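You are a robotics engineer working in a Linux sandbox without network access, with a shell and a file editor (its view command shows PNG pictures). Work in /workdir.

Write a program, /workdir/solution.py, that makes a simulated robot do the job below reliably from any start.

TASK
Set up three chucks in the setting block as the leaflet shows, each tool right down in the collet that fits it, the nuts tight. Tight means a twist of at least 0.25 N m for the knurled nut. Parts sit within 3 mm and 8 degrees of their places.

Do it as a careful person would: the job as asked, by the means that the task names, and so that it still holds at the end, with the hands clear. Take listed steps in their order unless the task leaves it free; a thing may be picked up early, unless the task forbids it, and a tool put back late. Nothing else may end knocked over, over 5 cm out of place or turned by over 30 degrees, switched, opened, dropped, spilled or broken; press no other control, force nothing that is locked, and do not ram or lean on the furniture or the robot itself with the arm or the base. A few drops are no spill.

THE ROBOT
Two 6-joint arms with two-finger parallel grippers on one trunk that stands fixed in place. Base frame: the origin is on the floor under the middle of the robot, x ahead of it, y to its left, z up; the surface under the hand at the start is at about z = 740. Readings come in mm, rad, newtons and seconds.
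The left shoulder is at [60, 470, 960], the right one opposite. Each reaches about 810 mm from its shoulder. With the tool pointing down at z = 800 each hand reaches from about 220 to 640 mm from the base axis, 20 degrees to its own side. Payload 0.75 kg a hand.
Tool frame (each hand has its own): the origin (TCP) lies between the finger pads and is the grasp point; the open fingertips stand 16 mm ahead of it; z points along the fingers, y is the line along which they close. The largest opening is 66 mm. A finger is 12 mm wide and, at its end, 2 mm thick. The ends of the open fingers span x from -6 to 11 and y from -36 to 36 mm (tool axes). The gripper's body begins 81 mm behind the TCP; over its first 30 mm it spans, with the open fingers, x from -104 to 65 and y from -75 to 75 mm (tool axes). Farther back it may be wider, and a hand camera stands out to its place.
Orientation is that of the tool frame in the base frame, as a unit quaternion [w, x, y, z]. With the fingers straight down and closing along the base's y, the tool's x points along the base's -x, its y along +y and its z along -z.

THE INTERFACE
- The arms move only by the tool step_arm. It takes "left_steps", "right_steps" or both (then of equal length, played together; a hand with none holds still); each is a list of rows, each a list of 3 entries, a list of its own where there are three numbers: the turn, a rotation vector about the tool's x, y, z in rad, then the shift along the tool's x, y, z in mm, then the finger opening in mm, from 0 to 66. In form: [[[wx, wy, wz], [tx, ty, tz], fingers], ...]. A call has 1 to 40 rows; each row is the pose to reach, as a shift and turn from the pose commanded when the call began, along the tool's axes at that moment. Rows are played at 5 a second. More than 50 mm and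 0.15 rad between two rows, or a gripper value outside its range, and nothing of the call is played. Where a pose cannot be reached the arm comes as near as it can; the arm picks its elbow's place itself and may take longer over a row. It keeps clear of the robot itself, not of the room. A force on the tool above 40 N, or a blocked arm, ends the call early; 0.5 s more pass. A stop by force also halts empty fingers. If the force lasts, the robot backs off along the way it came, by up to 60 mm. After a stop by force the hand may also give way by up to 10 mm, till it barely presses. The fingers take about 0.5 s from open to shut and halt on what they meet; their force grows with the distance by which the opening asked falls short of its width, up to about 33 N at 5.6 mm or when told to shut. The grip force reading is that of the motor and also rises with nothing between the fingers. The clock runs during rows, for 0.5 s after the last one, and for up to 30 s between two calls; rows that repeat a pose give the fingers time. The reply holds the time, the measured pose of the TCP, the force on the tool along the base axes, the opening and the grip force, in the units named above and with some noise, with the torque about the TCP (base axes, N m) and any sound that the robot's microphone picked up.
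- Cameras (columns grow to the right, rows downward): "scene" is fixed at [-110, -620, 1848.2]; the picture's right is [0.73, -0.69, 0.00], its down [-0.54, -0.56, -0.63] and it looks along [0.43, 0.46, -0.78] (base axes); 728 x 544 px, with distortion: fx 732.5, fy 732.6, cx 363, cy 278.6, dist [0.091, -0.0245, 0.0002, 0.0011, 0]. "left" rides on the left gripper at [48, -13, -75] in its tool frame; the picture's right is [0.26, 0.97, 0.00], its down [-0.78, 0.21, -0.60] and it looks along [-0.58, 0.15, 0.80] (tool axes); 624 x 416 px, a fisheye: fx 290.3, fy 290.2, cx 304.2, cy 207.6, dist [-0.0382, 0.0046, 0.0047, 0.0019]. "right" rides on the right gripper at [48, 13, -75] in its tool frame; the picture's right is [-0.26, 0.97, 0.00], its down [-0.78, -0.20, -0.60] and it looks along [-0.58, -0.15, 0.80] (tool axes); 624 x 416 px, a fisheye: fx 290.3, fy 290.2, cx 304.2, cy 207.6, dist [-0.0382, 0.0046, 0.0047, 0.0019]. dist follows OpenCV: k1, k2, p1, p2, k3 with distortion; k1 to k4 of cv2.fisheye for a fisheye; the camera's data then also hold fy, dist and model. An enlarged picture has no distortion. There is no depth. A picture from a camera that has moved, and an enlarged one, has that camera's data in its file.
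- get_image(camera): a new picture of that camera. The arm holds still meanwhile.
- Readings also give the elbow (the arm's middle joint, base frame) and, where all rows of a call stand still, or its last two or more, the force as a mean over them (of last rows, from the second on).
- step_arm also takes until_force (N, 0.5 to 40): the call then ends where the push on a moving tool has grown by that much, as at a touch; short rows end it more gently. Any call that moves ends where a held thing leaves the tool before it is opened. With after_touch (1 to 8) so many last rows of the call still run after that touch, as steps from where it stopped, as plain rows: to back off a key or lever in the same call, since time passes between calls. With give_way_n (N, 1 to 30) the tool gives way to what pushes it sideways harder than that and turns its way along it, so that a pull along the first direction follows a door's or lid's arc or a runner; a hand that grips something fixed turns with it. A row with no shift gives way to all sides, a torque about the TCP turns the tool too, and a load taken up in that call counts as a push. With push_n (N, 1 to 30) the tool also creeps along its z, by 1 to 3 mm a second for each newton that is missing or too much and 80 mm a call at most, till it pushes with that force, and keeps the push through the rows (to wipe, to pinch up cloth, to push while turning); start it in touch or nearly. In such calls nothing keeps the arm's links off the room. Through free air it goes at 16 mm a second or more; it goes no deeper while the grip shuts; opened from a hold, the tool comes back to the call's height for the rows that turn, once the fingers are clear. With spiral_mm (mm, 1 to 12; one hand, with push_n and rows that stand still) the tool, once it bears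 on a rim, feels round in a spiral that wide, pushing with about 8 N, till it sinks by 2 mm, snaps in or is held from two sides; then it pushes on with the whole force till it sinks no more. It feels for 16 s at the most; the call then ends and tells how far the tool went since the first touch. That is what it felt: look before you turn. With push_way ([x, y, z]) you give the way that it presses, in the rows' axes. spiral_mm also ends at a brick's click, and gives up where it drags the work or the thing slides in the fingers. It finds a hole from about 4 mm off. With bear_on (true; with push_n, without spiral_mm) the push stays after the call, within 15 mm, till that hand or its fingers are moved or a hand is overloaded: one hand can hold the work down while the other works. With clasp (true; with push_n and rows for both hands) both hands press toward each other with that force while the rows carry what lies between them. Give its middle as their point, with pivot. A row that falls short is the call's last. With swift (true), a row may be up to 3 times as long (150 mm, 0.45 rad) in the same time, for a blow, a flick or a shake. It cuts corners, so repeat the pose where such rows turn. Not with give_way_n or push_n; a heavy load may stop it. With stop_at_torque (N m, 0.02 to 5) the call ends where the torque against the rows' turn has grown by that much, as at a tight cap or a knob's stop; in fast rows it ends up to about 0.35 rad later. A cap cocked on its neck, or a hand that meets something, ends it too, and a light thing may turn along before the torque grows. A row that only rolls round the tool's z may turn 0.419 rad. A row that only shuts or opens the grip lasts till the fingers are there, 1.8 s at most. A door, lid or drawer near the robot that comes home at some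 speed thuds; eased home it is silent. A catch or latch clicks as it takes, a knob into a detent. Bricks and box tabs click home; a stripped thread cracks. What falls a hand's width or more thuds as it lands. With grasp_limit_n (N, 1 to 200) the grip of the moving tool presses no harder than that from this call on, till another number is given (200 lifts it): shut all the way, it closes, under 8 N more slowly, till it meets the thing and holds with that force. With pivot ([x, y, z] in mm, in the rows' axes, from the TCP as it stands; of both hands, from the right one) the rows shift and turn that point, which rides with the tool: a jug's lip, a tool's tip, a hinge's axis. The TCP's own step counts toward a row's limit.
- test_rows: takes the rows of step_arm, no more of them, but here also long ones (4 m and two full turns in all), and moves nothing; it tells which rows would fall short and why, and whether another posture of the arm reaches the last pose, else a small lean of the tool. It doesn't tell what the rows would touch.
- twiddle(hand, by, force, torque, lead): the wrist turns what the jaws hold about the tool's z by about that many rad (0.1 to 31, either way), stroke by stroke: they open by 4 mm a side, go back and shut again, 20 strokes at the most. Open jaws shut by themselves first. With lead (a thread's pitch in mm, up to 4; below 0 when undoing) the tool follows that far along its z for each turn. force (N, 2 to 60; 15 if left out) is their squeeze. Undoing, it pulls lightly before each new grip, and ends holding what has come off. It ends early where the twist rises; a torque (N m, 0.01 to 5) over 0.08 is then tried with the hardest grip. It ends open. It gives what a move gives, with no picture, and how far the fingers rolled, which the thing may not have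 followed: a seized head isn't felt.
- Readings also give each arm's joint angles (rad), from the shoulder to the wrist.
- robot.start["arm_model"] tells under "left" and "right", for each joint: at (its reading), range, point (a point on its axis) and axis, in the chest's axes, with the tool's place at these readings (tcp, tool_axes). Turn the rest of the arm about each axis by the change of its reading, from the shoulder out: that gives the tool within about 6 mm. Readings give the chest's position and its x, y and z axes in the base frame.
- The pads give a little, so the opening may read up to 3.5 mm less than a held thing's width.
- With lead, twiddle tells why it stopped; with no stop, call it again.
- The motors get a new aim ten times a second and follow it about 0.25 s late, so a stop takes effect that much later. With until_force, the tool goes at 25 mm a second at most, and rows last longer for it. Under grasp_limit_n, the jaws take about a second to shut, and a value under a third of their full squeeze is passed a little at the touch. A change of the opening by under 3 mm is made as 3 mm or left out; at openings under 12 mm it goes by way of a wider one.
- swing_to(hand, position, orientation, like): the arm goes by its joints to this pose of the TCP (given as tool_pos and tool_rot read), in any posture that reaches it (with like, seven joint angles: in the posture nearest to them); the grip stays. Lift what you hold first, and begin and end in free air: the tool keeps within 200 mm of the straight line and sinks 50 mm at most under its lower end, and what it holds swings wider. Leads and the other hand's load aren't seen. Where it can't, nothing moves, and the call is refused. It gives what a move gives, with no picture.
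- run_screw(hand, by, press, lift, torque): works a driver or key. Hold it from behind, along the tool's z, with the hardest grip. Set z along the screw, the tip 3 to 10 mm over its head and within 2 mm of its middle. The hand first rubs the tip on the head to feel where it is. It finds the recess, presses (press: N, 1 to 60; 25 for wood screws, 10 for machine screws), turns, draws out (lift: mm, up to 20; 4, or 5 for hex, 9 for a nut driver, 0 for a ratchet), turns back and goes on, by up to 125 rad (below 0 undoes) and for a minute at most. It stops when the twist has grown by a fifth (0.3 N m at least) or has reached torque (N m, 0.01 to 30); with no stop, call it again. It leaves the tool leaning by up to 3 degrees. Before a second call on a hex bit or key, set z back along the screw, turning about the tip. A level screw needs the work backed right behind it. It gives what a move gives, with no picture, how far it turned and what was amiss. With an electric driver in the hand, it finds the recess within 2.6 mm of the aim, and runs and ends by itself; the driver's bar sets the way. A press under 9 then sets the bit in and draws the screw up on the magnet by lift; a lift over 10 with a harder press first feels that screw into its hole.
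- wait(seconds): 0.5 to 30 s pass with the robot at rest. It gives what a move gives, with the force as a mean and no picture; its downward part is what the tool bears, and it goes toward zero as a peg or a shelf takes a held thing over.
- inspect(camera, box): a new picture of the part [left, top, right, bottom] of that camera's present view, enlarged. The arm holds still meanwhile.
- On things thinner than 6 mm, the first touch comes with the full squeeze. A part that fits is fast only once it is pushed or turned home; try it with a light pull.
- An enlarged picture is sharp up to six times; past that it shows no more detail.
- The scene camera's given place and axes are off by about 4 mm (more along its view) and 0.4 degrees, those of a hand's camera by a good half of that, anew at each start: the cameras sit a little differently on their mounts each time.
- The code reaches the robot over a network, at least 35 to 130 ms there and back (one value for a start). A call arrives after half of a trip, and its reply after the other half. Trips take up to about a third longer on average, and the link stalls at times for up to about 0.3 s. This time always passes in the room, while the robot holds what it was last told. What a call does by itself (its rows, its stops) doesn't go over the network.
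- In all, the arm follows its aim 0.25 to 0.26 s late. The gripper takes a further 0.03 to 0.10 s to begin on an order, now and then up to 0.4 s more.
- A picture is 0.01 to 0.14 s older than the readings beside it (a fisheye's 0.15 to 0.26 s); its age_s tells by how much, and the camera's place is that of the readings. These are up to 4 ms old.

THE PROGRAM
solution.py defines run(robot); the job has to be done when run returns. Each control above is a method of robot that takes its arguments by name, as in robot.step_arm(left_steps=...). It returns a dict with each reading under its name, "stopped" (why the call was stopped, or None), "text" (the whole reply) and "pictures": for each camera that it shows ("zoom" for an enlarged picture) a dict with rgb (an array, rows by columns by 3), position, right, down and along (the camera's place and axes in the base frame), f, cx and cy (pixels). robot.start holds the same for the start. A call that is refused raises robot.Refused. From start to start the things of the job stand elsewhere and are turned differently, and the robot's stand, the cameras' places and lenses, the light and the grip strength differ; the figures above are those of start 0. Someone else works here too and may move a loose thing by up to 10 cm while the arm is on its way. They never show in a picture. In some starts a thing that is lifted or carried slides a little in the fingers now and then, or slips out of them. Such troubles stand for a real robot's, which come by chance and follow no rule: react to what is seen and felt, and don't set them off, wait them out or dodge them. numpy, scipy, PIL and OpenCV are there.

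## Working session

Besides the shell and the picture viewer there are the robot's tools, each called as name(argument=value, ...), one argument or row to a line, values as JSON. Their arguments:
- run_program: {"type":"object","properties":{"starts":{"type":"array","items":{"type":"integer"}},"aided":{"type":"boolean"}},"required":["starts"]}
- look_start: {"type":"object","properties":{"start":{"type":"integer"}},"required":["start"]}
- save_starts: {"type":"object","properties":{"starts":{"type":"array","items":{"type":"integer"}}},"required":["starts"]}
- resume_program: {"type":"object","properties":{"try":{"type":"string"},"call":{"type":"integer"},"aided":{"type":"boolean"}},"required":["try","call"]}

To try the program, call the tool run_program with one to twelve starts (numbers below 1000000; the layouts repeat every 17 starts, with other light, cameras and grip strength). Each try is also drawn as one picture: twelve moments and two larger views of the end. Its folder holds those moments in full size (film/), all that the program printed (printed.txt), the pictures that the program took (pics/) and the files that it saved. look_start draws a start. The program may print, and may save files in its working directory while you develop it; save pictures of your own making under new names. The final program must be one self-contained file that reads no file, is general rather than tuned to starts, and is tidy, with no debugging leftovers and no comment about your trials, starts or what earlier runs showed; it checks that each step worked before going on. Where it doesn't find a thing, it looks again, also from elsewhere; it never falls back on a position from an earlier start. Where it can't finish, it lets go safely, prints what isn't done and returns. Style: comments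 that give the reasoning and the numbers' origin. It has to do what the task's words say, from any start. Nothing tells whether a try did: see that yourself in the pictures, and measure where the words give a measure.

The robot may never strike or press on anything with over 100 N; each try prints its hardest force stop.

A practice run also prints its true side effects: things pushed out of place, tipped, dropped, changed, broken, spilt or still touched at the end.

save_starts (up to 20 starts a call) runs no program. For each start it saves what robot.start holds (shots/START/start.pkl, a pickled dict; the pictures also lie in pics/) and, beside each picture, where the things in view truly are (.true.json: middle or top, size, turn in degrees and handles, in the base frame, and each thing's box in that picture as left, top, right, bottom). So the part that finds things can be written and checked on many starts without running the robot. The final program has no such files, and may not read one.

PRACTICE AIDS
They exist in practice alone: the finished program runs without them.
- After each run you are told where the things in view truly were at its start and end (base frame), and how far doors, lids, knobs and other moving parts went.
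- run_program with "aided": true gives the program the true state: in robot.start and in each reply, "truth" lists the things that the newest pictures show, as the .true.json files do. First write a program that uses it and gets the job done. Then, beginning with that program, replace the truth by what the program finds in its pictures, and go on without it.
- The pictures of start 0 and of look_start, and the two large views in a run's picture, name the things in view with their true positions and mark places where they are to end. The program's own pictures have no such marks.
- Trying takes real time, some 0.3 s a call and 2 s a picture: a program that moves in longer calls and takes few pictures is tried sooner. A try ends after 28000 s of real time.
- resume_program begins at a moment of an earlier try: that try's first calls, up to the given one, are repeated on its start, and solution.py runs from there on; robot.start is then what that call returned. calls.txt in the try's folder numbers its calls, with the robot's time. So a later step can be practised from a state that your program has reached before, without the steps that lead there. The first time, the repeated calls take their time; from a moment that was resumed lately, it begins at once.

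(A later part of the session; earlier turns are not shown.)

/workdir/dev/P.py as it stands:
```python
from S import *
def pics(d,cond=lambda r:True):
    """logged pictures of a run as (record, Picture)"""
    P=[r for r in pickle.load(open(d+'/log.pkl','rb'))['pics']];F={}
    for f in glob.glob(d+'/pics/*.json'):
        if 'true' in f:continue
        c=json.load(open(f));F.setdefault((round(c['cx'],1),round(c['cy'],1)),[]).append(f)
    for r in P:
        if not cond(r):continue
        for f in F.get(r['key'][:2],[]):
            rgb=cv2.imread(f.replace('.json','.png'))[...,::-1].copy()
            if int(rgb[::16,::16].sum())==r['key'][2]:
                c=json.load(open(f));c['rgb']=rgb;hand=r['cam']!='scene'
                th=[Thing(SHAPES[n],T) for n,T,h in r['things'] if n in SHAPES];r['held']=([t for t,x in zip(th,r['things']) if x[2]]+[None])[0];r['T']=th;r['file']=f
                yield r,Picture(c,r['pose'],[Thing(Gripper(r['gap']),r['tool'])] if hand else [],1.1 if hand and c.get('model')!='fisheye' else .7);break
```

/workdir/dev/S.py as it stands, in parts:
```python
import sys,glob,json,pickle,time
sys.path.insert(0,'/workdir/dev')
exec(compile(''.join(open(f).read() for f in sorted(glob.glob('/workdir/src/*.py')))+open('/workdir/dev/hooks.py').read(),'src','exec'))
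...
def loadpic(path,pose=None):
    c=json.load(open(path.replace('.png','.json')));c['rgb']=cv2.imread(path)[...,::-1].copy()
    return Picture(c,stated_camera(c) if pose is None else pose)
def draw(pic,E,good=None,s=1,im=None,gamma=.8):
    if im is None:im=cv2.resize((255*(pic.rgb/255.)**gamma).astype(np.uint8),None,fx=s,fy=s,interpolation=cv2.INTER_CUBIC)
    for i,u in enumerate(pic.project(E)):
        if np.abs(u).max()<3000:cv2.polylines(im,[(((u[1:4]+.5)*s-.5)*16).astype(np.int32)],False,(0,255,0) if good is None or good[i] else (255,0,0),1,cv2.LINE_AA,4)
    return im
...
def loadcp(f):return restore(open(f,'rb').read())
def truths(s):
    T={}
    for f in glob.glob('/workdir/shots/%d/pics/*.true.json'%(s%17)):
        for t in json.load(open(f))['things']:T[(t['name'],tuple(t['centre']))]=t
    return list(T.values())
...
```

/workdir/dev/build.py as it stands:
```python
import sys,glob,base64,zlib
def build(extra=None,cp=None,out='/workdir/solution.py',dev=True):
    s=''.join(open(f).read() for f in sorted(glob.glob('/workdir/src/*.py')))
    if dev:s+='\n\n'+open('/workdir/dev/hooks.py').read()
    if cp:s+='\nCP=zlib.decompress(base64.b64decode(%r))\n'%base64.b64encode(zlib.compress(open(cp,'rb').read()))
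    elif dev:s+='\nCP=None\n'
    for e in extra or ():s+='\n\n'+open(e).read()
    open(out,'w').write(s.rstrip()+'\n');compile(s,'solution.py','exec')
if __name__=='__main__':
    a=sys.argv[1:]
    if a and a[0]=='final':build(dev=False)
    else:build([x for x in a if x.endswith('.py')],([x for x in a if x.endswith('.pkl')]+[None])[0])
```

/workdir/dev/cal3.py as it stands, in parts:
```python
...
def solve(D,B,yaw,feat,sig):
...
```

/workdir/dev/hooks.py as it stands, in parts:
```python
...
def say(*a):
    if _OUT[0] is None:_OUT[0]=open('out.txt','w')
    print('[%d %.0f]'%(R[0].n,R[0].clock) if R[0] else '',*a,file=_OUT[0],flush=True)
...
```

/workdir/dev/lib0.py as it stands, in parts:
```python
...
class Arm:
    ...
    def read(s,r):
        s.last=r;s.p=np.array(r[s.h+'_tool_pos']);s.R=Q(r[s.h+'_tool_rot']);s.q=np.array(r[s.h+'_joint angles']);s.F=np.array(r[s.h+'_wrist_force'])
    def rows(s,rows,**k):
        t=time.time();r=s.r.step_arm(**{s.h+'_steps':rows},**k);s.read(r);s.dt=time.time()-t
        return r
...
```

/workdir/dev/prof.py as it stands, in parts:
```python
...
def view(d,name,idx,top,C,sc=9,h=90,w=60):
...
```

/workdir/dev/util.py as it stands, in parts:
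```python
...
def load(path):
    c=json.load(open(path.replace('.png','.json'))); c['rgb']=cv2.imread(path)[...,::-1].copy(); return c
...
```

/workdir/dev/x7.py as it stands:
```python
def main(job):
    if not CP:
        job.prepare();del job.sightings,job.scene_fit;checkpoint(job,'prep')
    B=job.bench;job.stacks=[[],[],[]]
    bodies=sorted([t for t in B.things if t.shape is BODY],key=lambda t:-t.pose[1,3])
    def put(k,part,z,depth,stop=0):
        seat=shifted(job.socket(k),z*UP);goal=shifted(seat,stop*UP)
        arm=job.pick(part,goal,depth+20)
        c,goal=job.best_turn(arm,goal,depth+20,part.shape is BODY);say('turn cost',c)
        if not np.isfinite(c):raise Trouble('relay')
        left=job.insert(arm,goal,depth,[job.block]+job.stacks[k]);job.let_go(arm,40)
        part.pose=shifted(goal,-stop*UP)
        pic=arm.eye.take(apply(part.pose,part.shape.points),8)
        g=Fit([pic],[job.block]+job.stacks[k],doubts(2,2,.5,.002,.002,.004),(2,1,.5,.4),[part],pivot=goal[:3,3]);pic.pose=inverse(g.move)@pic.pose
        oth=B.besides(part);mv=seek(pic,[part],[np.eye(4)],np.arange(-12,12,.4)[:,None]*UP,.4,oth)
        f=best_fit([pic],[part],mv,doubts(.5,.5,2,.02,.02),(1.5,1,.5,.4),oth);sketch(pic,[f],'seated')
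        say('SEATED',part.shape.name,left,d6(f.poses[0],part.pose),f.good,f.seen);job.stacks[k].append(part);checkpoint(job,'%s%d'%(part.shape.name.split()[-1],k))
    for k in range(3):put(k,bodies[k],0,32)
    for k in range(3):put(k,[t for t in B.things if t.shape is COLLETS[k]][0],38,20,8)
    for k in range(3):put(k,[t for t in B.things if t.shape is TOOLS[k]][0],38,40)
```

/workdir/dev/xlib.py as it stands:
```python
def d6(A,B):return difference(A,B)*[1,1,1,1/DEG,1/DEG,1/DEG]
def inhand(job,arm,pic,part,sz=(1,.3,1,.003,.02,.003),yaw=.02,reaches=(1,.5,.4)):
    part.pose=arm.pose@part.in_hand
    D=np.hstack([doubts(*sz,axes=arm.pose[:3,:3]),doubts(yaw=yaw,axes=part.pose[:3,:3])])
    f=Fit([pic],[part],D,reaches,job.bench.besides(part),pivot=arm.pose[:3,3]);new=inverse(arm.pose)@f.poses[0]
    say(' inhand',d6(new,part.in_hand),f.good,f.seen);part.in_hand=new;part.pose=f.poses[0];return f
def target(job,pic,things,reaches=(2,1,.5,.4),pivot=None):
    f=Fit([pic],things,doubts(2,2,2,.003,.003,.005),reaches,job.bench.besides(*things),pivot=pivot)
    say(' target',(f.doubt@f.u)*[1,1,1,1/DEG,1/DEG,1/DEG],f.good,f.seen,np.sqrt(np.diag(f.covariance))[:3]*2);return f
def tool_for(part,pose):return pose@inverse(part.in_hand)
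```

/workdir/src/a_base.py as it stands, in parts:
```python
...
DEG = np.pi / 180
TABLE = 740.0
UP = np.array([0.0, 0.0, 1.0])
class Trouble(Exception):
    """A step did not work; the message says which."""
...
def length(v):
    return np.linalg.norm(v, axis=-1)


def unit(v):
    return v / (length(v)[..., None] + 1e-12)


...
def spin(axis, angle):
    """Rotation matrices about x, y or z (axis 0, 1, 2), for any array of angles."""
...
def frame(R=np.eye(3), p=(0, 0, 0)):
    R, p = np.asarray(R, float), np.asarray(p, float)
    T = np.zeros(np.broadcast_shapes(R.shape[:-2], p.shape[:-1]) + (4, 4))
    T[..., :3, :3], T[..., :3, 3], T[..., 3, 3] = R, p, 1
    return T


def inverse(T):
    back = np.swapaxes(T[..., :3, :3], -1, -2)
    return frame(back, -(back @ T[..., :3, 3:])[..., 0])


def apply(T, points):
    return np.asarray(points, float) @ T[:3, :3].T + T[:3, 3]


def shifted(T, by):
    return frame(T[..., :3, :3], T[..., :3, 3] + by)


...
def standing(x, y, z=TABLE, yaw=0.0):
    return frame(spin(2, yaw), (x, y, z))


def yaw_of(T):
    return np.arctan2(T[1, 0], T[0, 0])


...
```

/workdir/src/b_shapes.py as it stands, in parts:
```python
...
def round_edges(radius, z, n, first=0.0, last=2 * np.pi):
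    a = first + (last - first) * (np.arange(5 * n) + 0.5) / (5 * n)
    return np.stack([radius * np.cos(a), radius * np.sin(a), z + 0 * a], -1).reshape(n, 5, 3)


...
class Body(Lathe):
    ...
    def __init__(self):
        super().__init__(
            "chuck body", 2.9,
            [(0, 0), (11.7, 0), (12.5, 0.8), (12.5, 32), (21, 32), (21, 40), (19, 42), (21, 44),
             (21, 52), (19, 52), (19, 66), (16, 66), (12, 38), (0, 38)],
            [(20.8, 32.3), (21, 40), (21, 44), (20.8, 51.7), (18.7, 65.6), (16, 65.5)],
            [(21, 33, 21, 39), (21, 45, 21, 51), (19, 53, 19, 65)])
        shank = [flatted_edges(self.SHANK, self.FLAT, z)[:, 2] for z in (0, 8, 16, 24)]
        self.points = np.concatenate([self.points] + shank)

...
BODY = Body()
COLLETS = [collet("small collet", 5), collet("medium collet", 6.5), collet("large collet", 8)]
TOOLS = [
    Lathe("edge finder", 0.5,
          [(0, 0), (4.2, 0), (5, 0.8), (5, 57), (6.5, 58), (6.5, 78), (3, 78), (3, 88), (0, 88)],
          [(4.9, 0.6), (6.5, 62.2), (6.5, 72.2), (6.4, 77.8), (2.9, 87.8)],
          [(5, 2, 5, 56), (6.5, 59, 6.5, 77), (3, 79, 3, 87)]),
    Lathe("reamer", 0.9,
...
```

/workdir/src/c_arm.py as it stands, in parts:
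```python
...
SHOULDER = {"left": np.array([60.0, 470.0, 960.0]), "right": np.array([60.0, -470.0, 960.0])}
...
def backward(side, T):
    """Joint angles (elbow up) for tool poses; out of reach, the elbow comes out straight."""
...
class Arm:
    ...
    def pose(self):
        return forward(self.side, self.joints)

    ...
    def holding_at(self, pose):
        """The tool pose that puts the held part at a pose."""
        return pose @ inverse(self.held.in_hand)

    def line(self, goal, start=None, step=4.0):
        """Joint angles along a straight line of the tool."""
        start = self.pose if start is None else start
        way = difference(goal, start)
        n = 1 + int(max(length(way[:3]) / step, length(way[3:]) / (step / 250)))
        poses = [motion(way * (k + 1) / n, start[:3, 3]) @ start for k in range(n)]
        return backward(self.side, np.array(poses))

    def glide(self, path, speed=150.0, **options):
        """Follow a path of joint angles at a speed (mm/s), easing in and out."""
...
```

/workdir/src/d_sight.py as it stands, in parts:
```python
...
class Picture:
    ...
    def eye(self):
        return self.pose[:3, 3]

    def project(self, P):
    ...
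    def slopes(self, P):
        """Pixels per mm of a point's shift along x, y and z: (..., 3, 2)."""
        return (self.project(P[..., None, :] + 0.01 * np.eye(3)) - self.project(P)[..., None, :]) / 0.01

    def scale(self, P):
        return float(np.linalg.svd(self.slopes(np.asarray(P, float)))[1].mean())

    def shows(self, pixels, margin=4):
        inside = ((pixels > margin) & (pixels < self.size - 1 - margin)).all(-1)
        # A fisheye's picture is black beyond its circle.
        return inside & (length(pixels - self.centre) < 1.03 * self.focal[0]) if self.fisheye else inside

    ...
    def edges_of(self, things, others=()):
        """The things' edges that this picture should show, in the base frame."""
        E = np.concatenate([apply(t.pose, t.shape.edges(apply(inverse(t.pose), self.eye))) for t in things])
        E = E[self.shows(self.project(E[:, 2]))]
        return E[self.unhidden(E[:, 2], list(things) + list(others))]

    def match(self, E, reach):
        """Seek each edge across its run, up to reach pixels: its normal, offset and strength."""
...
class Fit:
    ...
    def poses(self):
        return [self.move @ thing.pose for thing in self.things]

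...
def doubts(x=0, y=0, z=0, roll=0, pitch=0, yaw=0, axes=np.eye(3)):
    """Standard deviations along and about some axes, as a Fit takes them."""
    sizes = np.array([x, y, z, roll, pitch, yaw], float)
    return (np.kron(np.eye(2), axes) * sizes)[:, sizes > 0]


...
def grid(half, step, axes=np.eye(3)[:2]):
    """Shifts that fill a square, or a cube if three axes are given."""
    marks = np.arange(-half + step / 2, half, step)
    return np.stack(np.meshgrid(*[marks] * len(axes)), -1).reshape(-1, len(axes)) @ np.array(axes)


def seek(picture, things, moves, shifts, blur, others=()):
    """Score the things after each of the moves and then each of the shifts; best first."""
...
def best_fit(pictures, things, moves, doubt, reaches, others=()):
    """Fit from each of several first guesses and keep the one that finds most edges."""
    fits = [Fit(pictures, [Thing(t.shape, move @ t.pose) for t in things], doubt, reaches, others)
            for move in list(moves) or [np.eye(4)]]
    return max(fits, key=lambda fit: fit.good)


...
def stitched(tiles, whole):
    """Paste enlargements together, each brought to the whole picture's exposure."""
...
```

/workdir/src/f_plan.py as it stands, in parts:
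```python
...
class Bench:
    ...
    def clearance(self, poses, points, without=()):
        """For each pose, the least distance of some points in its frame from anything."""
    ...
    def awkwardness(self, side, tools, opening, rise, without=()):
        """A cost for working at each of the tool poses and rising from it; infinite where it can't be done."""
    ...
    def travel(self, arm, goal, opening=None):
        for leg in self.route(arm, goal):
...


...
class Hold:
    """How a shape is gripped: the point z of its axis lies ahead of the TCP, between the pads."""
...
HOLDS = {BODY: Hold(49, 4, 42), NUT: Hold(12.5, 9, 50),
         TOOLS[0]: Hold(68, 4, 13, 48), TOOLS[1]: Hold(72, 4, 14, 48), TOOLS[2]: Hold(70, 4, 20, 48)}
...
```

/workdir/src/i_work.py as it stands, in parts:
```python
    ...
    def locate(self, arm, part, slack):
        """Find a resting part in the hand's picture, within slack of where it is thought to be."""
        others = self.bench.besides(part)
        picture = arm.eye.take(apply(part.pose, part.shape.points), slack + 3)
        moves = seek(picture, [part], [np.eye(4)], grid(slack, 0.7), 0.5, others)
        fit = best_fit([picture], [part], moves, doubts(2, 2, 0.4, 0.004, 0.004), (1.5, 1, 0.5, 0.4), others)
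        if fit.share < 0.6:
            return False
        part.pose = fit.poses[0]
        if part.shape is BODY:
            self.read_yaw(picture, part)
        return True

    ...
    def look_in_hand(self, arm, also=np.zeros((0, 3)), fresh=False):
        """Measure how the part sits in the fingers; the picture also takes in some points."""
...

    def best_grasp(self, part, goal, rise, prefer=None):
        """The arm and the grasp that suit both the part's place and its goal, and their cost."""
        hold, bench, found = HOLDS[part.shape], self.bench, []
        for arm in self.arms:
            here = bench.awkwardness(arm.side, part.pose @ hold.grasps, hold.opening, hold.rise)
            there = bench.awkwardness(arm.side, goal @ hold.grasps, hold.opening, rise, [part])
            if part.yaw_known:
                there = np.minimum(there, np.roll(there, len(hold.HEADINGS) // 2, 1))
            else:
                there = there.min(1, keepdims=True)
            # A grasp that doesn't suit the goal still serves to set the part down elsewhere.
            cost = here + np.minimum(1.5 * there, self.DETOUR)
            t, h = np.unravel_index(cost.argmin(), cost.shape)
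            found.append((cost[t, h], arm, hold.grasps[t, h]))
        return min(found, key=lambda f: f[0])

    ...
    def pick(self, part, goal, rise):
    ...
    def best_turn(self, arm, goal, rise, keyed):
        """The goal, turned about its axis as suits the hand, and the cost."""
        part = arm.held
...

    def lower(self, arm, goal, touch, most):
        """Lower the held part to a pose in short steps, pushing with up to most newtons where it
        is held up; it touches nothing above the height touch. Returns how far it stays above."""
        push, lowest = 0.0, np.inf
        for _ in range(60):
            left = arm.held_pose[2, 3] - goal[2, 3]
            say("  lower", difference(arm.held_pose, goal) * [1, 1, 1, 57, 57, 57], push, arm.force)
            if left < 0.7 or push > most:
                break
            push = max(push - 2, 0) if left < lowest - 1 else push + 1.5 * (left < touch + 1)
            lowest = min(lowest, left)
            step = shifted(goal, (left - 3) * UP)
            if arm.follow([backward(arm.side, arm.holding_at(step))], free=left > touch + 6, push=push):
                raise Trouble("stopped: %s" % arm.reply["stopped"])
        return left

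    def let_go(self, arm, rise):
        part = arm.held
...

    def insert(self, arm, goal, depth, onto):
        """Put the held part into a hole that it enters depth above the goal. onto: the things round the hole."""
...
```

View /tmp/m.png

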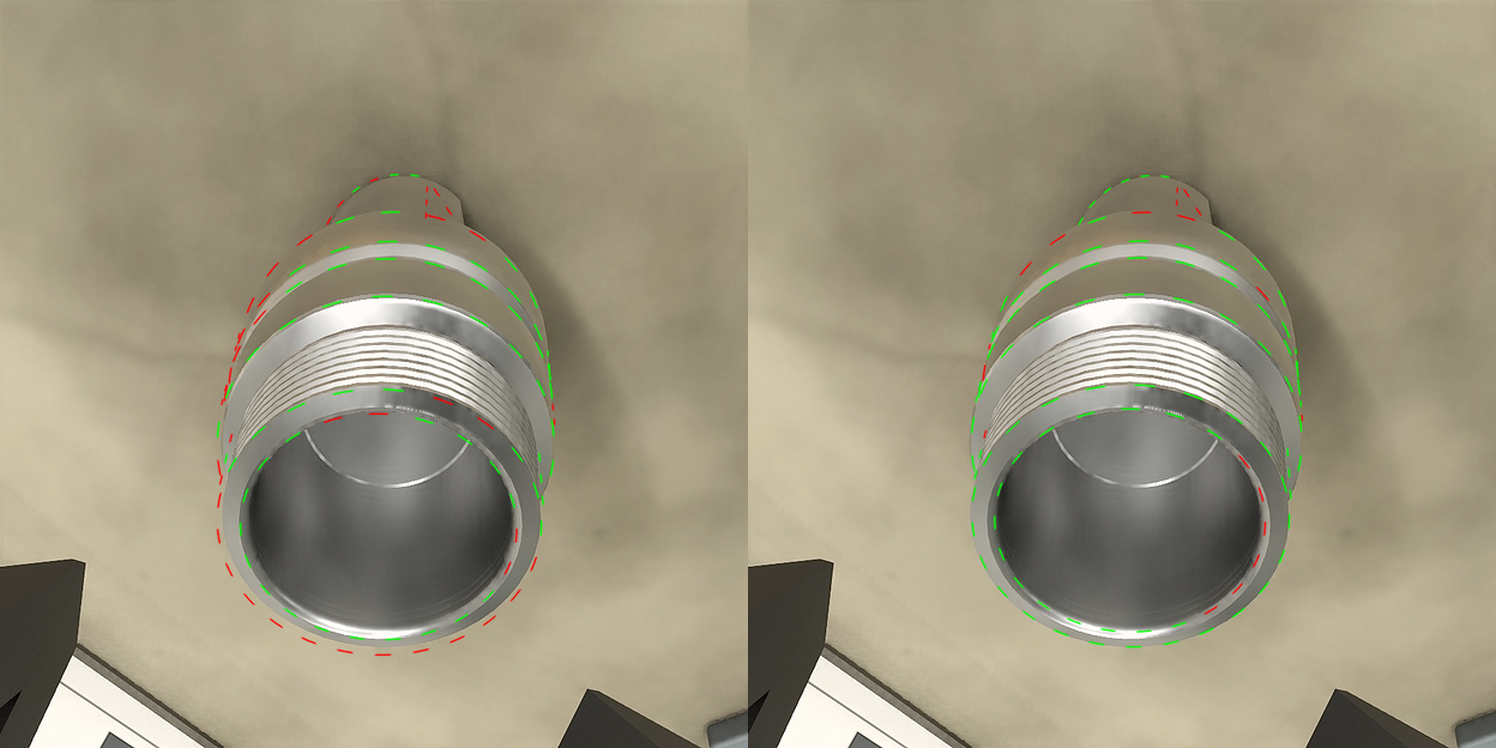

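```bash
cd /workdir; cat > dev/bundle.py <<'E'
# refine lathe primitives over logged hand pictures
import sys;sys.path.insert(0,'/workdir/dev')
from P import *
def prims(shape):
    P=[('ring',r,z,r,z) for r,z in shape.rings]+[('flank',*f) for f in shape.flanks]+[('dome',r,z,r,z) for r,z,s in shape.domes]
    if shape is BODY:P+=[('ring',12,.6,12,.6),('flank',12,2,12,30)]
    return P
def label(shape,L):
    P=prims(shape);m=L[:,2];r=np.hypot(m[:,0],m[:,1]);z=m[:,2];vert=np.abs(unit(L[:,-1]-L[:,0])[:,2])>.8
    D=[]
    for k,(kind,r0,z0,r1,z1) in enumerate(P):
        if kind=='flank':d=np.hypot(r-np.interp(z,[z0,z1],[r0,r1]),z-z.clip(z0,z1))+50*~vert
        elif kind=='ring':d=np.hypot(r-r0,z-z0)+50*vert
        else:s=[x[2] for x in shape.domes if x[:2]==(r0,z0)][0];d=np.abs(np.hypot(r-r0,z-z0)-s)+.01
        D.append(d)
    return np.argmin(D,0)
def collect(shape,dirs,far=170,cond=lambda r:True):
    V=[]
    for d in dirs:
        for r,p in pics(d,lambda r:r['cam']!='scene' and r['things'] and cond(r)):
            if p.fisheye:continue
            for t in r['T']:
                if t.shape is shape and length(t.middle-p.eye)<far and p.shows(p.project(t.middle)):
                    oth=[x for x in r['T'] if x is not t]
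                    mv=seek(p,[t],[np.eye(4)],grid(5,.7),.5,oth)
                    f=best_fit([p],[t],mv+[np.eye(4)],doubts(2,2,3,.02,.02,.02),(2,1.5,1,.5,.4),oth)
                    if f.share>.6 and f.good>25:t.pose=f.poses[0];V.append((p,t,oth,r))
    return V
def bundle(shape,V,fixed,reach=.5,tilt=.02):
    P=prims(shape);n=2*len(P);H=np.zeros((n,n));g=np.zeros(n);cnt=np.zeros(len(P));rows=[]
    for p,t,oth,r in V:
        E=p.edges_of([t],oth);sc=p.scale(t.middle);nrm,off,rise=p.match(E,max(2,reach*sc))
        pm=(p.slopes(E[:,2])*nrm[:,None]).sum(-1);J=np.c_[pm,np.cross(E[:,2]-t.middle,pm)]
        L=apply(inverse(t.pose),E);k=label(shape,L);rad=unit(L[:,2]*[1,1,0])@t.pose[:3,:3].T
        S=np.zeros((len(E),n));i=np.arange(len(E));S[i,2*k]=(pm*rad).sum(1);S[i,2*k+1]=(pm@t.pose[:3,2])*np.array([P[j][0]!='flank' for j in k])
        rows.append((J,S,off,rise,k,sc))
    x=np.zeros(n);ys=[np.zeros(6) for _ in V]
    for it in range(8):
        H=np.eye(n)/1.**2;g=np.zeros(n);keep=[];cnt[:]=0;res=[[] for _ in P]
        for j in fixed:H[j,j]+=1e6
        for (J,S,off,rise,k,sc),y in zip(rows,ys):
            e=off-J@y-S@x;wd=max(.7,2.5*.7**it);w=np.minimum(rise/.05,1)**2/(1+(e/wd)**2)**2/wd**2/4
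            A=(J.T*w)@J+np.diag(1/np.array([5,5,5,tilt,tilt,.05])**2);Ai=np.linalg.inv(A);B=(J.T*w)@S;b=(J.T*w)@off
            H+=(S.T*w)@S-B.T@Ai@B;g+=(S.T*w)@off-B.T@Ai@b;keep.append((Ai,B,b))
            for j,ee,rr in zip(k,e,rise):res[j].append((ee/sc,rr))
        x=np.linalg.solve(H,g);ys=[Ai@(b-B@x) for Ai,B,b in keep]
    sd=np.sqrt(np.diag(np.linalg.inv(H)))
    for j,q in enumerate(P):
        a=np.array(res[j]).reshape(-1,2)
        print(j,q,'dr %.2f(%.2f) dz %.2f(%.2f)'%(x[2*j],sd[2*j],x[2*j+1],sd[2*j+1]),'n',len(a),'ok %.2f'%(np.mean((np.abs(a[:,0])<.15)&(a[:,1]>.025)) if len(a) else 0))
    print('pose changes',np.mean(ys,0)[:3],len(V));return x,ys
E
cat > /tmp/t4.py <<'E'
import sys;sys.path.insert(0,'dev')
from bundle import *
V=collect(BODY,[d for d in sorted(glob.glob('runs/01[6-9]*')+glob.glob('runs/02*')) if glob.glob(d+'/log.pkl') and isinstance(pickle.load(open(d+'/log.pkl','rb')),dict)])
print(len(V));bundle(BODY,V,[12,14,3],.7)
print([t for t in truths(0) if 'body' in t['name']][0])
E
python3 /tmp/t4.py
```

```text
5
0 ('ring', 20.8, 32.3, 20.8, 32.3) dr 0.16(0.09) dz 0.00(0.14) n 49 ok 0.84
1 ('ring', 21, 40, 21, 40) dr -0.08(0.08) dz -0.00(0.00) n 56 ok 0.68
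2 ('ring', 21, 44, 21, 44) dr -0.09(0.09) dz 0.06(0.16) n 50 ok 0.62
3 ('ring', 20.8, 51.7, 20.8, 51.7) dr 0.11(0.07) dz 0.07(0.11) n 61 ok 0.67
4 ('ring', 18.7, 65.6, 18.7, 65.6) dr 0.08(0.08) dz -0.11(0.11) n 73 ok 0.96
5 ('ring', 16, 65.5, 16, 65.5) dr -0.32(0.07) dz -0.19(0.12) n 78 ok 0.59
6 ('flank', 21, 33, 21, 39) dr 0.00(0.00) dz 0.00(1.00) n 20 ok 0.85
7 ('flank', 21, 45, 21, 51) dr 0.00(0.00) dz 0.00(1.00) n 16 ok 0.75
8 ('flank', 19, 53, 19, 65) dr -0.30(0.07) dz 0.00(1.00) n 30 ok 0.73
9 ('ring', 12, 0.6, 12, 0.6) dr 0.02(0.31) dz 0.24(0.81) n 22 ok 0.32
10 ('flank', 12, 2, 12, 30) dr 0.11(0.17) dz 0.00(1.00) n 18 ok 0.17
pose changes [-0.09  0.1   0.22] 5
{'name': 'chuck body', 'centre': [366.0, -28.0, 773.0], 'size': [42.0, 42.0, 66.0], 'yaw': 127.0, 'tilt': 0, 'foot_top_z': [740.0, 806.0], 'box': [195, 93, 236, 135]}
```

```bash
cd /workdir; python3 - <<'E'
import re
def sub(f,a,b):
    s=open(f).read();assert s.count(a)==1,(f,a,s.count(a));open(f,'w').write(s.replace(a,b))
sub('src/b_shapes.py','''(21, 52), (19, 52), (19, 66), (16, 66), (12, 38), (0, 38)],
            [(20.8, 32.3), (21, 40), (21, 44), (20.8, 51.7), (18.7, 65.6), (16, 65.5)],
            [(21, 33, 21, 39), (21, 45, 21, 51), (19, 53, 19, 65)])''','''(21, 52), (18.8, 52), (18.8, 66), (15.7, 66), (12, 38), (0, 38)],
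            [(20.9, 32.3), (20.9, 40), (20.9, 44), (20.9, 51.8), (18.75, 65.5), (15.7, 65.3)],
            [(21, 33, 21, 39), (21, 45, 21, 51), (18.7, 53, 18.7, 65)])''')
sub('src/i_work.py','doubts(2, 2, 0.4, 0.004, 0.004), (1.5, 1, 0.5, 0.4)','doubts(2, 2, 2, 0.006, 0.006), (1.5, 1, 0.7, 0.5, 0.4)')
sub('src/i_work.py','''    def lower(self''','''    def relay(self, arm, goal, rise):
        """Stand the held part on a free spot from which a better grasp leads to the goal."""
        part, bench = arm.held, self.bench
        hold, count = HOLDS[part.shape], len(Hold.HEADINGS)
        there = {a: self.goal_costs(a, part, goal, rise) for a in self.arms}
        spots = np.c_[grid(320, 20, np.eye(2)) + (400, 0), np.full(1024, TABLE)]
        spots = spots[(spots[:, 0] > 270) & (spots[:, 0] < 500)]
        room = bench.clearance(frame(p=spots + 30 * UP), round_edges(part.shape.radius + 25, 0, 4).reshape(-1, 3))
        spots, found = spots[room > 10], []
        # Both hands are most at ease some 480 mm from their shoulders.
        taker = min(self.arms, key=lambda a: there[a].min())
        order = sum((length((spots - SHOULDER[a.side])[:, :2]) - 480) ** 2 for a in (arm, taker))
        while len(found) < 5 and np.isfinite(order).any():
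            spot = spots[order.argmin()]
            order[length(spots - spot) < 55] = np.inf
            poses = frame(spin(2, Hold.HEADINGS), spot)
            down = bench.awkwardness(arm.side, arm.holding_at(poses), hold.opening, hold.rise)
            here = {a: bench.awkwardness(a.side, poses[0] @ hold.grasps, hold.opening, hold.rise) for a in self.arms}
            cost = down + [min((np.roll(here[a], -k, 1) + there[a]).min() for a in self.arms) for k in range(count)]
            found.append((cost.min(), poses[cost.argmin()]))
        cost, pose = min(found, key=lambda f: f[0], default=(np.inf, None))
        say("relay", cost, pose[:3, 3], yaw_of(pose) / DEG)
        if not np.isfinite(cost):
            raise Trouble("no free spot to regrip the " + part.shape.name)
        self.bench.travel(arm, backward(arm.side, arm.holding_at(shifted(pose, 25 * UP))))
        self.look_in_hand(arm)
        arm.glide(arm.line(arm.holding_at(shifted(pose, 8 * UP))), speed=50)
        self.lower(arm, shifted(pose, -5 * UP), 10, 1)
        self.let_go(arm, hold.rise)
        part.pose = standing(*part.pose[:2, 3], TABLE, yaw_of(part.pose))

    def lower(self''')
sub('src/i_work.py','''            there = bench.awkwardness(arm.side, goal @ hold.grasps, hold.opening, rise, [part])
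            if part.yaw_known:
                there = np.minimum(there, np.roll(there, len(hold.HEADINGS) // 2, 1))
            else:
                there = there.min(1, keepdims=True)
''','')
sub('src/i_work.py','np.minimum(1.5 * there, self.DETOUR)','np.minimum(self.goal_costs(arm, part, goal, rise), self.DETOUR)')
sub('src/i_work.py','''    def best_grasp(''','''    def goal_costs(self, arm, part, goal, rise):
        """The cost of each grasp at the goal, where round parts may be turned at will and a body by half turns."""
        hold = HOLDS[part.shape]
        cost = 1.5 * self.bench.awkwardness(arm.side, goal @ hold.grasps, hold.opening, rise, [part])
        if part.yaw_known:
            return np.minimum(cost, np.roll(cost, len(hold.HEADINGS) // 2, 1))
        return cost.min(1, keepdims=True)

    def best_grasp(''')
sub('dev/x7.py','''        arm=job.pick(part,goal,depth+20)
        c,goal=job.best_turn(arm,goal,depth+20,part.shape is BODY);say('turn cost',c)
        if not np.isfinite(c):raise Trouble('relay')
''','''        for n in range(3):
            arm=job.pick(part,goal,depth+20)
            c,goal=job.best_turn(arm,goal,depth+20,part.shape is BODY);say('turn cost',c)
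            if c<(4 if n==0 else 10):break
            job.relay(arm,goal,depth+20)
''')
sub('dev/x7.py',"B=job.bench;job.stacks=[[],[],[]]","B=job.bench\n    if not hasattr(job,'stacks'):job.stacks=[[],[],[]]")
sub('dev/x7.py',"for k in range(3):put(k,bodies[k],0,32)","for k in range(3):\n        if len(job.stacks[k])<1:put(k,[b for b in bodies if not any(b in s for s in job.stacks)][0],0,32)")
sub('dev/x7.py',"for k in range(3):put(k,[t for t in B.things if t.shape is COLLETS[k]][0],38,20,8)","for k in range(3):\n        if len(job.stacks[k])<2:put(k,[t for t in B.things if t.shape is COLLETS[k]][0],38,20,8)")
sub('dev/x7.py',"for k in range(3):put(k,[t for t in B.things if t.shape is TOOLS[k]][0],38,40)","for k in range(3):\n        if len(job.stacks[k])<3:put(k,[t for t in B.things if t.shape is TOOLS[k]][0],38,40)")
E
cat > dev/ed.py <<'E'
def sub(f,a,b):
    f='/workdir/'+f;s=open(f).read();assert s.count(a)==1,(f,a,s.count(a));open(f,'w').write(s.replace(a,b))
E
python3 dev/build.py dev/xlib.py dev/x7.py runs/020_start21/cp_prep.pkl
```

```text
(no output)
```

resume_program(
  try="020_start21",
  call=52,
)

```text
start 21: the program ran to its end; ended at 363 s after 174 calls; force stops 0; side effects: none; picture: runs/021_start21/film.png
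truly, at the start (base frame, mm): chuck body middle [499.0, 304.0, 773.0], turned -114.0 degrees; small collet middle [339.0, 172.0, 760.0], turned -15.0 degrees; edge finder middle [453.0, -229.0, 790.0], turned -60.0 degrees; chuck body middle [386.0, 87.0, 773.0], turned 53.0 degrees; medium collet middle [425.0, 249.0, 760.0], turned -2.0 degrees; reamer middle [405.0, -256.0, 794.0], turned -60.0 degrees; chuck body middle [388.0, -18.0, 773.0], turned 83.0 degrees; large collet middle [282.0, 78.0, 760.0], turned 83.0 degrees; test bar middle [501.0, -201.0, 788.0], turned -60.0 degrees; knurled nut middle [278.0, -15.0, 752.0], turned -94.0 degrees; knurled nut middle [375.0, -112.0, 752.0], turned -66.0 degrees; knurled nut middle [302.0, -230.0, 752.0], turned -94.0 degrees; tool block middle [453.0, -229.0, 757.0], turned -60.0 degrees; locking pin middle [350.0, 366.0, 764.0], turned -90.0 degrees; pin rest middle [350.0, 355.0, 752.0], turned -90.0 degrees; chuck block middle [475.0, 182.0, 755.0], turned -90.0 degrees
truly, at the end (base frame, mm): chuck body middle [490.0, 65.0, 783.0], turned 90.0 degrees; small collet middle [489.0, 64.0, 810.0], turned -140.0 degrees; edge finder middle [453.0, -229.0, 790.0], turned -60.0 degrees; chuck body middle [490.0, -10.0, 783.0], turned 89.0 degrees; medium collet middle [425.0, 249.0, 760.0], turned -2.0 degrees; reamer middle [405.0, -256.0, 794.0], turned -60.0 degrees; chuck body middle [490.0, -85.0, 783.0], turned 90.0 degrees; large collet middle [491.0, -11.0, 810.0], turned 36.0 degrees; test bar middle [501.0, -201.0, 788.0], turned -60.0 degrees; knurled nut middle [278.0, -15.0, 752.0], turned -94.0 degrees; knurled nut middle [375.0, -112.0, 752.0], turned -66.0 degrees; knurled nut middle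 [302.0, -230.0, 752.0], turned -94.0 degrees; locking pin middle [350.0, 366.0, 764.0], turned -90.0 degrees; pin rest middle [350.0, 355.0, 752.0], turned -90.0 degrees; chuck block middle [475.0, 182.0, 755.0], turned -90.0 degrees; letter h type middle [363.0, 481.0, 767.0], turned -90.0 degrees
```

```bash
cd /workdir; cat runs/021_start21/out.txt | cut -c1-150; ls runs/021_start21
```

```text
[52 0] pick chuck body [499.25 309.05 740.  ] left cost 0.7 tilt 20
[54 137] yaw 153 0.166 0.144
[54 137] seen [-2.42  1.46 -1.88] miss [ -5.15   1.55 -46.48]
[54 137] pick chuck body [496.83 310.5  738.12] left cost 0.7 tilt 20
[57 142] yaw 156 0.154 0.085
[57 142] seen [-0.57 -0.21 -0.23] miss [ -1.62  -0.77 -42.29]
[59 145] yaw 156 0.229 0.144
[59 145] seen [-0.06  0.27  0.11] miss [-0.97 -0.56 -0.39]
[60 147] gap 41.4
[61 147] in hand [ 1.23  0.81 -0.01 -0.11  0.03 -0.28] 106 116
[62 149] turn cost 0.4831240525024598
[66 160] in hand [ 0.38 -0.15  0.49  0.02  0.13 -0.02] 53 115
[66 160] target [-0.34  0.29 -0.15  0.    0.    0.02] 21 33
[66 160]   lower [-1.52 -2.07 40.84 -0.1   0.1  -0.31] 0.0 [ 0.7 -0.2 -2.4]
[67 161]   lower [ 0.38 -0.17 36.94  0.05  0.12 -0.02] 0 [ 0.4 -0.9 -1.6]
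[68 162]   lower [ 0.46  0.15 33.73  0.11  0.17  0.  ] 0 [-1.7 -0.1 -2.1]
[69 163]   lower [ 1.67 -0.17 33.5  -0.04 -0.09  0.04] 0 [-1.8  0.   3. ]
[70 164]   lower [ 2.32 -0.64 33.37  0.06 -0.5   0.23] 0.0 [0.6 0.1 5.1]
[71 165]   lower [ 2.36 -0.75 33.28 -0.04 -0.45  0.04] 0.0 [-0.7  0.   4.5]
[72 166]   lower [ 2.29 -0.84 33.25 -0.12 -0.4   0.07] 0.0 [0.4 0.6 3.4]
[73 167]   lower [ 2.44 -0.88 33.26 -0.16 -0.41  0.13] 0.0 [0.8 0.5 3.9]
[74 168]   lower [ 2.41 -0.75 33.17 -0.16 -0.42  0.13] 0.0 [-0.2  0.5  4.7]
[75 169]   lower [ 2.41 -0.75 33.17 -0.16 -0.42  0.13] 0.0 [-1.3  1.6  4. ]
[76 170]   lower [ 2.46 -0.79 33.14 -0.18 -0.44  0.14] 0.0 [-1.5  0.2  4.5]
[77 171]   lower [ 2.46 -0.79 33.14 -0.18 -0.44  0.14] 0.0 [-1.3  1.1  4.9]
[78 172]   lower [ 2.36 -0.79 33.14 -0.18 -0.44  0.13] 0.0 [-1.   1.7  4.8]
[79 173]   lower [ 2.33 -0.83 33.14 -0.21 -0.41  0.14] 0.0 [-2.2  0.8  4.2]
[80 174]   lower [ 2.32 -0.83 33.05 -0.21 -0.4   0.14] 0.0 [-2.9  2.1  4.9]
[81 175]   lower [ 2.09 -0.57 32.06 -0.23 -0.38  0.17] 0.0 [ 1.  -1.3  2.4]
[82 176]   lower [ 2.16 -0.68 31.95 -0.33 -0.35  0.28] 1.5 [ 0.  -1.1  5.2]
[83 177]   lower [ 2.4  -0.94 31.85 -0.42 -0.42  0.27] 3.0 [-0.6  0.6  7.3]
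[84 178]   lower [ 2.47 -0.95 31.85 -0.45 -0.4   0.35] 4.5 [ 0.7 -1.2  9.9]
[85 179]   lower [ 2.44 -1.01 31.76 -0.52 -0.34  0.34] 6.0 [ 1.2 -0.4  9.8]
[86 180]   lower [-0.91  3.18 18.72  0.8   0.53  0.04] 7.5 [ 2.5 -3.   3.6]
[89 183] SEATED chuck body 18.720296511865968 [-0.08  0.4   1.09 -0.29 -0.15  0.  ] 93 101
[89 183] checkpoint body0
[89 183] pick chuck body [386.96  89.28 740.  ] left cost 0.8 tilt 35
[92 189] yaw 144 0.161 0.132
[92 189] seen [-0.01  1.34 -0.88] miss [ -0.14   0.26 -42.14]
[92 189] pick chuck body [386.95  90.62 739.12] left cost 0.8 tilt 35
[94 192] yaw 144 0.192 0.131
[94 192] seen [ 0.28 -0.03 -0.07] miss [  2.04  -0.98 -39.89]
[96 195] yaw 144 0.271 0.181
[96 195] seen [-0.37 -0.12  0.14] miss [2.85 0.35 0.98]
[98 196] yaw 144 0.255 0.172
[98 196] seen [ 0.18  0.17 -0.27] miss [ 1.43 -0.19  1.28]
[99 198] gap 41.7
[100 198] in hand [-0.3   1.05 -0.02 -0.04 -0.34  0.4 ] 95 104
[101 200] turn cost 0.9668172142562442
[105 205] in hand [ 0.03  0.01  0.14  0.02 -0.08  0.01] 86 104
[105 205] target [ 0.47  0.18 -0.15 -0.02  0.01  0.06] 34 47
[105 205]   lower [-1.88 -1.7  42.48 -0.32  0.15 -0.12] 0.0 [ 1.2 -1.  -1.6]
[106 207]   lower [ 0.01  0.49 40.37 -0.09  0.14  0.06] 0 [-4.1  4.6 -1.3]
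[107 208]   lower [-0.13  0.03 37.25  0.14  0.03  0.05] 0 [-2.7  2.8 -1.7]
[108 209]   lower [-0.84 -1.4  33.57 -0.23 -0.01 -0.21] 0 [-0.2 -0.9 -1.4]
[109 210]   lower [-0.12 -1.29 31.87 -0.19 -0.19 -0.17] 0 [-0.6  1.8  1.2]
[110 211]   lower [-0.05 -1.26 31.69 -0.19 -0.19 -0.16] 0 [-1.2  2.4  0.5]
[111 212]   lower [ 0.59  0.57 27.86  0.23 -0.33 -0.16] 1.5 [ 1.3  0.5 -1.2]
[112 213]   lower [ 0.61  0.1  27.48 -0.09 -0.21 -0.31] 0 [ 0.9  1.  -2. ]
[113 214]   lower [-1.2   3.3  20.13  0.67  0.41  0.  ] 1.5 [-1.   2.  -1.2]
[114 215]   lower [-0.35  2.16 15.63  0.47  0.21  0.09] 0 [-1.6  2.3 -1.6]
[115 216]   lower [-0.2   1.64 11.71  0.37 -0.02 -0.02] 0 [ 2.2  1.2 -1.1]
[116 217]   lower [-0.    0.83  8.52  0.16 -0.05 -0.2 ] 0 [-3.   5.1 -1.2]
[117 218]   lower [ 0.21  0.54  5.82  0.16  0.02 -0.27] 0 [-2.4  5.  -0.9]
[118 219]   lower [0.14 0.17 2.64 0.03 0.19 0.24] 0 [ 1.   2.  -1.4]
[119 220]   lower [ 0.2   0.07  1.13 -0.01 -0.01  0.24] 0 [ 0.4 -0.3  1. ]
[120 221]   lower [ 0.26  0.03  1.02 -0.07  0.02  0.29] 0 [-0.6  1.1  3.2]
[121 222]   lower [ 0.29 -0.06  1.03 -0.06 -0.02  0.22] 1.5 [-2.1  2.6  5.2]
[122 223]   lower [ 0.76 -0.17  0.93 -0.19 -0.24 -0.28] 3.0 [-1.7  3.3  8.5]
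[123 224]   lower [ 0.55  0.09  0.86  0.06 -0.04 -0.11] 4.5 [-4.5  6.7  7.6]
[124 225]   lower [ 0.79 -0.25  0.73 -0.29  0.02  0.1 ] 6.0 [-0.7  1.8 12.2]
[125 226]   lower [ 0.87 -0.12  0.54 -0.04 -0.17  0.2 ] 7.5 [-2.6  2.1 14.9]
[128 228] SEATED chuck body 0.5426245846358597 [-0.07  0.35  0.97 -0.12  0.01  0.  ] 91 103
[128 228] checkpoint body1
[128 228] pick chuck body [389.06 -16.69 740.  ] right cost 0.7 tilt 20
[131 238] yaw 168 0.153 0.116
[131 238] seen [ 0.33  2.44 -1.46] miss [ -0.65   2.56 -40.34]
[131 238] pick chuck body [389.39 -14.25 738.54] right cost 0.7 tilt 20
[133 241] yaw 171 0.177 0.098
[133 241] seen [ 0.26 -0.4  -0.  ] miss [  0.67  -0.09 -39.16]
[135 243] yaw 172 0.169 0.107
[135 243] seen [-0.01  0.09  0.18] miss [ 0.13 -0.62 -1.13]
[136 245] gap 41.5
[137 245] in hand [-1.41 -0.25  0.46 -0.26 -0.2   0.  ] 115 122
[138 247] turn cost 0.1108935719140604
[142 251] in hand [ 0.03 -0.01  0.04 -0.01  0.04 -0.03] 110 123
[142 251] target [-0.28 -0.74 -0.09  0.    0.    0.02] 21 31
[142 251]   lower [ 1.4   0.94 43.47  0.37 -0.36 -0.14] 0.0 [ 0.3  0.2 -2.3]
[143 253]   lower [ 0.43 -0.4  40.3   0.12 -0.21 -0.21] 0 [ 0.3 -0.1 -1.1]
[144 254]   lower [-0.16  0.73 36.51 -0.06  0.05 -0.2 ] 0 [-1.9 -0.9 -2.9]
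[145 255]   lower [-0.95  0.79 33.7   0.18 -0.08 -0.12] 0 [ 0.6  1.7 -1. ]
[146 256]   lower [ 0.56  1.48 31.54  0.27 -0.23  0.08] 0 [-2.  -1.3 -2.7]
[147 257]   lower [ 1.03  1.68 29.94  0.29 -0.27  0.08] 0 [-1.6 -1.4 -1.8]
[148 258]   lower [ 1.4   1.31 28.6   0.32 -0.33 -0.25] 0 [ 1.2  1.7 -2.3]
[149 259]   lower [ 0.69  0.89 27.42  0.3  -0.18 -0.18] 0 [ 0.2  0.6 -1.3]
[150 260]   lower [ 0.74  0.78 26.44  0.42 -0.2  -0.15] 0 [ 0.1  1.6 -0.8]
[151 261]   lower [-0.74  0.11 20.91  0.13  0.23 -0.18] 1.5 [-1.5 -1.6 -1.8]
[152 262]   lower [ 1.49  1.6  19.34  0.42 -0.19 -0.16] 0 [-3.1 -0.3 -1.5]
[153 263]   lower [ 0.8   1.04 17.24  0.27 -0.17 -0.07] 0 [-0.8 -0.3 -1.6]
[154 264]   lower [ 1.02  1.32 15.75  0.31 -0.21 -0.07] 0 [-0.2  1.  -1.5]
[155 265]   lower [ 1.16  0.92 13.52  0.28 -0.2  -0.09] 0 [ 0.3  1.5 -2.1]
[156 266]   lower [ 1.39  0.99 11.74  0.32 -0.24 -0.1 ] 0 [ 0.7  0.4 -1.8]
[157 267]   lower [ 1.28  0.95 10.43  0.35 -0.29 -0.04] 0 [ 0.9  0.5 -1.8]
[158 268]   lower [ 0.51  0.81  9.22  0.31 -0.22 -0.04] 0 [-0.6  2.  -2.1]
[159 269]   lower [ 1.28  1.28  8.91  0.16 -0.22  0.11] 0 [-1.8  0.2 -1.9]
[160 270]   lower [ 0.63  0.76  5.1   0.07 -0.12  0.09] 1.5 [0.3 0.3 0.4]
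[161 271]   lower [ 0.49  1.18  3.39  0.12 -0.18 -0.18] 0 [ 0.1  0.9 -1.7]
[162 272]   lower [ 0.52  0.89  2.56  0.1  -0.17 -0.19] 0 [ 0.1  0.9 -2.3]
[163 273]   lower [ 0.84  1.2   0.94  0.31 -0.29 -0.05] 1.5 [-1.   0.6  3.1]
[164 274]   lower [ 0.76  1.17  0.93  0.25 -0.21 -0.07] 0 [ 0.4 -0.3 -1.1]
[165 275]   lower [ 0.95  1.09  0.81  0.19 -0.32  0.03] 1.5 [-0.8  0.3  5.4]
[166 276]   lower [ 0.96  1.08  0.81  0.19 -0.32  0.08] 3.0 [-1.1 -1.   7.5]
[167 277]   lower [ 0.94  0.97  0.82  0.09 -0.24  0.09] 4.5 [-0.2  0.3  9.7]
[168 278]   lower [ 1.04  1.    0.7  -0.03 -0.14  0.1 ] 6.0 [-3.3 -3.1 12.7]
[171 280] SEATED chuck body 0.697758820813533 [ 0.24  0.01  0.91  0.39 -0.68  0.  ] 99 101
[171 280] checkpoint body2
[171 280] pick small collet [340.12 174.87 740.  ] left cost 0.2 tilt 25
[174 289] seen [-1.48  0.93  0.33] miss [ -2.29   0.82 -38.64]
[176 291] seen [-0.09  0.51 -0.59] miss [-0.88  0.34  0.37]
[177 293] gap 31.4
[178 293] in hand [ 0.68 -0.32  0.35 -0.15  0.48  0.07] 56 69
[179 294] turn cost 0.11054836241788127
[183 302] in hand [ 0.24 -0.03 -0.13 -0.01  0.2   0.  ] 52 66
[183 302] target [-0.21  0.49  0.31  0.    0.   -0.02] 66 69
[183 302]   lower [-0.96  0.86 30.02  0.24  0.32  0.02] 0.0 [-0.4 -0.4  0.6]
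[184 303]   lower [-0.68  1.69 26.06  0.29  0.31  0.17] 0 [0.5 0.  0.1]
[185 304]   lower [ 0.59  0.92 22.65 -0.04 -0.19  0.04] 0 [ 0.4 -0.8  0.3]
[186 305]   lower [-0.67  1.42 18.85  0.24  0.15 -0.11] 0 [-3.5  1.7 -0.6]
[187 306]   lower [-0.09  1.46 15.76  0.24  0.14 -0.16] 0 [-4.4  2.  -0.4]
[188 307]   lower [ 0.47 -0.87 11.86 -0.13  0.04 -0.18] 0 [ 0.3  0.7 -0.1]
[189 308]   lower [ 0.4   0.14  7.96  0.02 -0.08 -0.06] 0 [ 0.6 -0.2 -0.8]
[190 309]   lower [ 0.35  0.18  4.77  0.1  -0.06 -0.04] 0 [ 0.9 -0.3 -1. ]
[191 310]   lower [-0.3   0.    0.1   0.07  0.04  0.01] 0 [ 0.9 -0.5 -0.8]
[194 313] SEATED small collet 0.0976639717339367 [-0.07 -0.06  2.06  0.25 -0.4   0.  ] 51 66
[194 313] checkpoint collet0
[194 313] pick medium collet [282.46  79.73 740.08] right cost 0.3 tilt 30
[197 324] seen [-0.1   1.55 -0.07] miss [  2.82   4.98 -39.19]
[199 326] seen [-0.56  0.2  -0.84] miss [-0.24  1.45  0.22]
[200 328] gap 31.4
[201 328] in hand [-0.34 -0.61  0.2  -0.03 -0.29  0.02] 34 65
[202 329] turn cost 0.12270432624948786
[206 335] in hand [ 0.35 -0.03 -0.46  0.    0.03 -0.  ] 31 66
[206 335] target [-0.83 -0.43 -0.36  0.   -0.    0.  ] 59 67
[206 335]   lower [-0.47 -0.6  28.55  0.   -0.05 -0.18] 0.0 [-1.3 -0.9 -1.1]
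[207 336]   lower [ 0.64 -0.08 27.72  0.08 -0.06 -0.16] 0 [-2.  -1.8  0.6]
[208 337]   lower [ 0.05 -0.31 24.8   0.11  0.08 -0.14] 0.0 [-1.5 -0.3  0. ]
[209 338]   lower [-0.06  0.04 22.92  0.11  0.1  -0.12] 0 [ 0.6  0.8 -0.3]
[210 339]   lower [ 0.18  0.13 21.03  0.13  0.08 -0.13] 0 [0.9 0.3 1.3]
[211 340]   lower [-0.07 -0.45 18.2  -0.02  0.19 -0.13] 0 [-0.9  0.5 -0.3]
[212 341]   lower [ 0.16 -0.1  15.81 -0.02  0.15 -0.08] 0 [-0.3 -0.8  0.6]
[213 342]   lower [ 0.3   0.24 13.63  0.05  0.14 -0.09] 0 [-0.7 -0.5  0.7]
[214 343]   lower [ 0.23  0.24 10.73  0.    0.21 -0.09] 0 [ 0.6 -0.3 -0.2]
[215 344]   lower [ 0.69  0.51  8.78  0.06  0.14 -0.09] 0 [-0.5 -0.2  0.5]
[216 345]   lower [ 1.27  0.68  6.62  0.08  0.05 -0.07] 0 [0.5 0.5 0.4]
[217 346]   lower [ 1.28  0.66  5.03  0.1   0.04 -0.07] 0 [ 0.8 -0.4  0.4]
[218 347]   lower [ 1.28  0.93  3.45  0.11  0.03 -0.06] 0 [-0.3  0.8  1.1]
[219 348]   lower [ 1.21  1.32  2.04  0.15  0.01 -0.04] 0 [-0.1  0.5  1.9]
[220 349]   lower [0.77 1.25 0.61 0.08 0.04 0.02] 0 [ 0.1 -0.1  0.4]
[223 352] SEATED medium collet 0.6146057212230289 [ 0.    0.03 -1.62  0.2   0.01 -0.  ] 36 56
[223 352] checkpoint collet1
[223 352] pick large collet [511.09 349.08 739.89] left cost 0.9 tilt 45
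[226 363] Traceback (most recent call last):
  File "solution.py", line 1559, in run
    try:main(job)
        ~~~~^^^^^
  File "solution.py", line 1601, in main
    if len(job.stacks[k])<2:put(k,[t for t in B.things if t.shape is COLLETS[k]][0],38,20,8)
                            ~~~^^^^^^^^^^^^^^^^^^^^^^^^^^^^^^^^^^^^^^^^^^^^^^^^^^^^^^^^^^^^^
  File "solution.py", line 1587, in put
    arm=job.pick(part,goal,depth+20)
  File "solution.py", line 1386, in pick
    raise Trouble("lost sight of the " + part.shape.name)
<run_path>.Trouble: lost sight of the large collet

[226 363] real 346.66165471076965
calls.txt
cp_body0.pkl
cp_body1.pkl
cp_body2.pkl
cp_collet0.pkl
cp_collet1.pkl
film
film.png
log.pkl
out.txt
pics
printed.txt
s066_hover.jpg
s089_seated.jpg
s105_hover.jpg
s128_seated.jpg
s142_hover.jpg
s171_seated.jpg
s183_hover.jpg
s194_seated.jpg
s206_hover.jpg
s223_seated.jpg
solution.py
```

```bash
cd /workdir
cat > /tmp/t5.py <<'E'
import sys;sys.path.insert(0,'dev')
from P import *
job=loadcp('runs/020_start21/cp_prep.pkl')
L=[(r,p) for r,p in pics('runs/020_start21',lambda r:r['cam']=='scene')]
print([(r['n'],p.rgb.shape,round(p.focal[0])) for r,p in L])
whole=loadpic('runs/020_start21/pics/000_scene.png',job.scene.view.pose)
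tiles=[p for r,p in L if 1200<p.focal[0]<3800]
for p in tiles:p.pose=job.scene.view.pose
print(len(tiles))
m=stitched(tiles[-12:] if 0 else [t for t in tiles if abs(t.focal[0]-tiles[-1].focal[0])<60],whole)
im=draw(m,m.edges_of([t for t in job.bench.things],[]));print(im.shape)
cv2.imwrite('/tmp/m.png',im[...,::-1])
E
python3 /tmp/t5.py
```

```text
[(3, (544, 728, 3), 562), (45, (543, 728, 3), 2204), (46, (543, 728, 3), 1419), (47, (543, 728, 3), 1434), (48, (543, 728, 3), 1421), (49, (543, 728, 3), 1444), (50, (543, 728, 3), 2538), (51, (543, 728, 3), 2506), (52, (543, 728, 3), 2526)]
8
(1050, 1159, 3)
```

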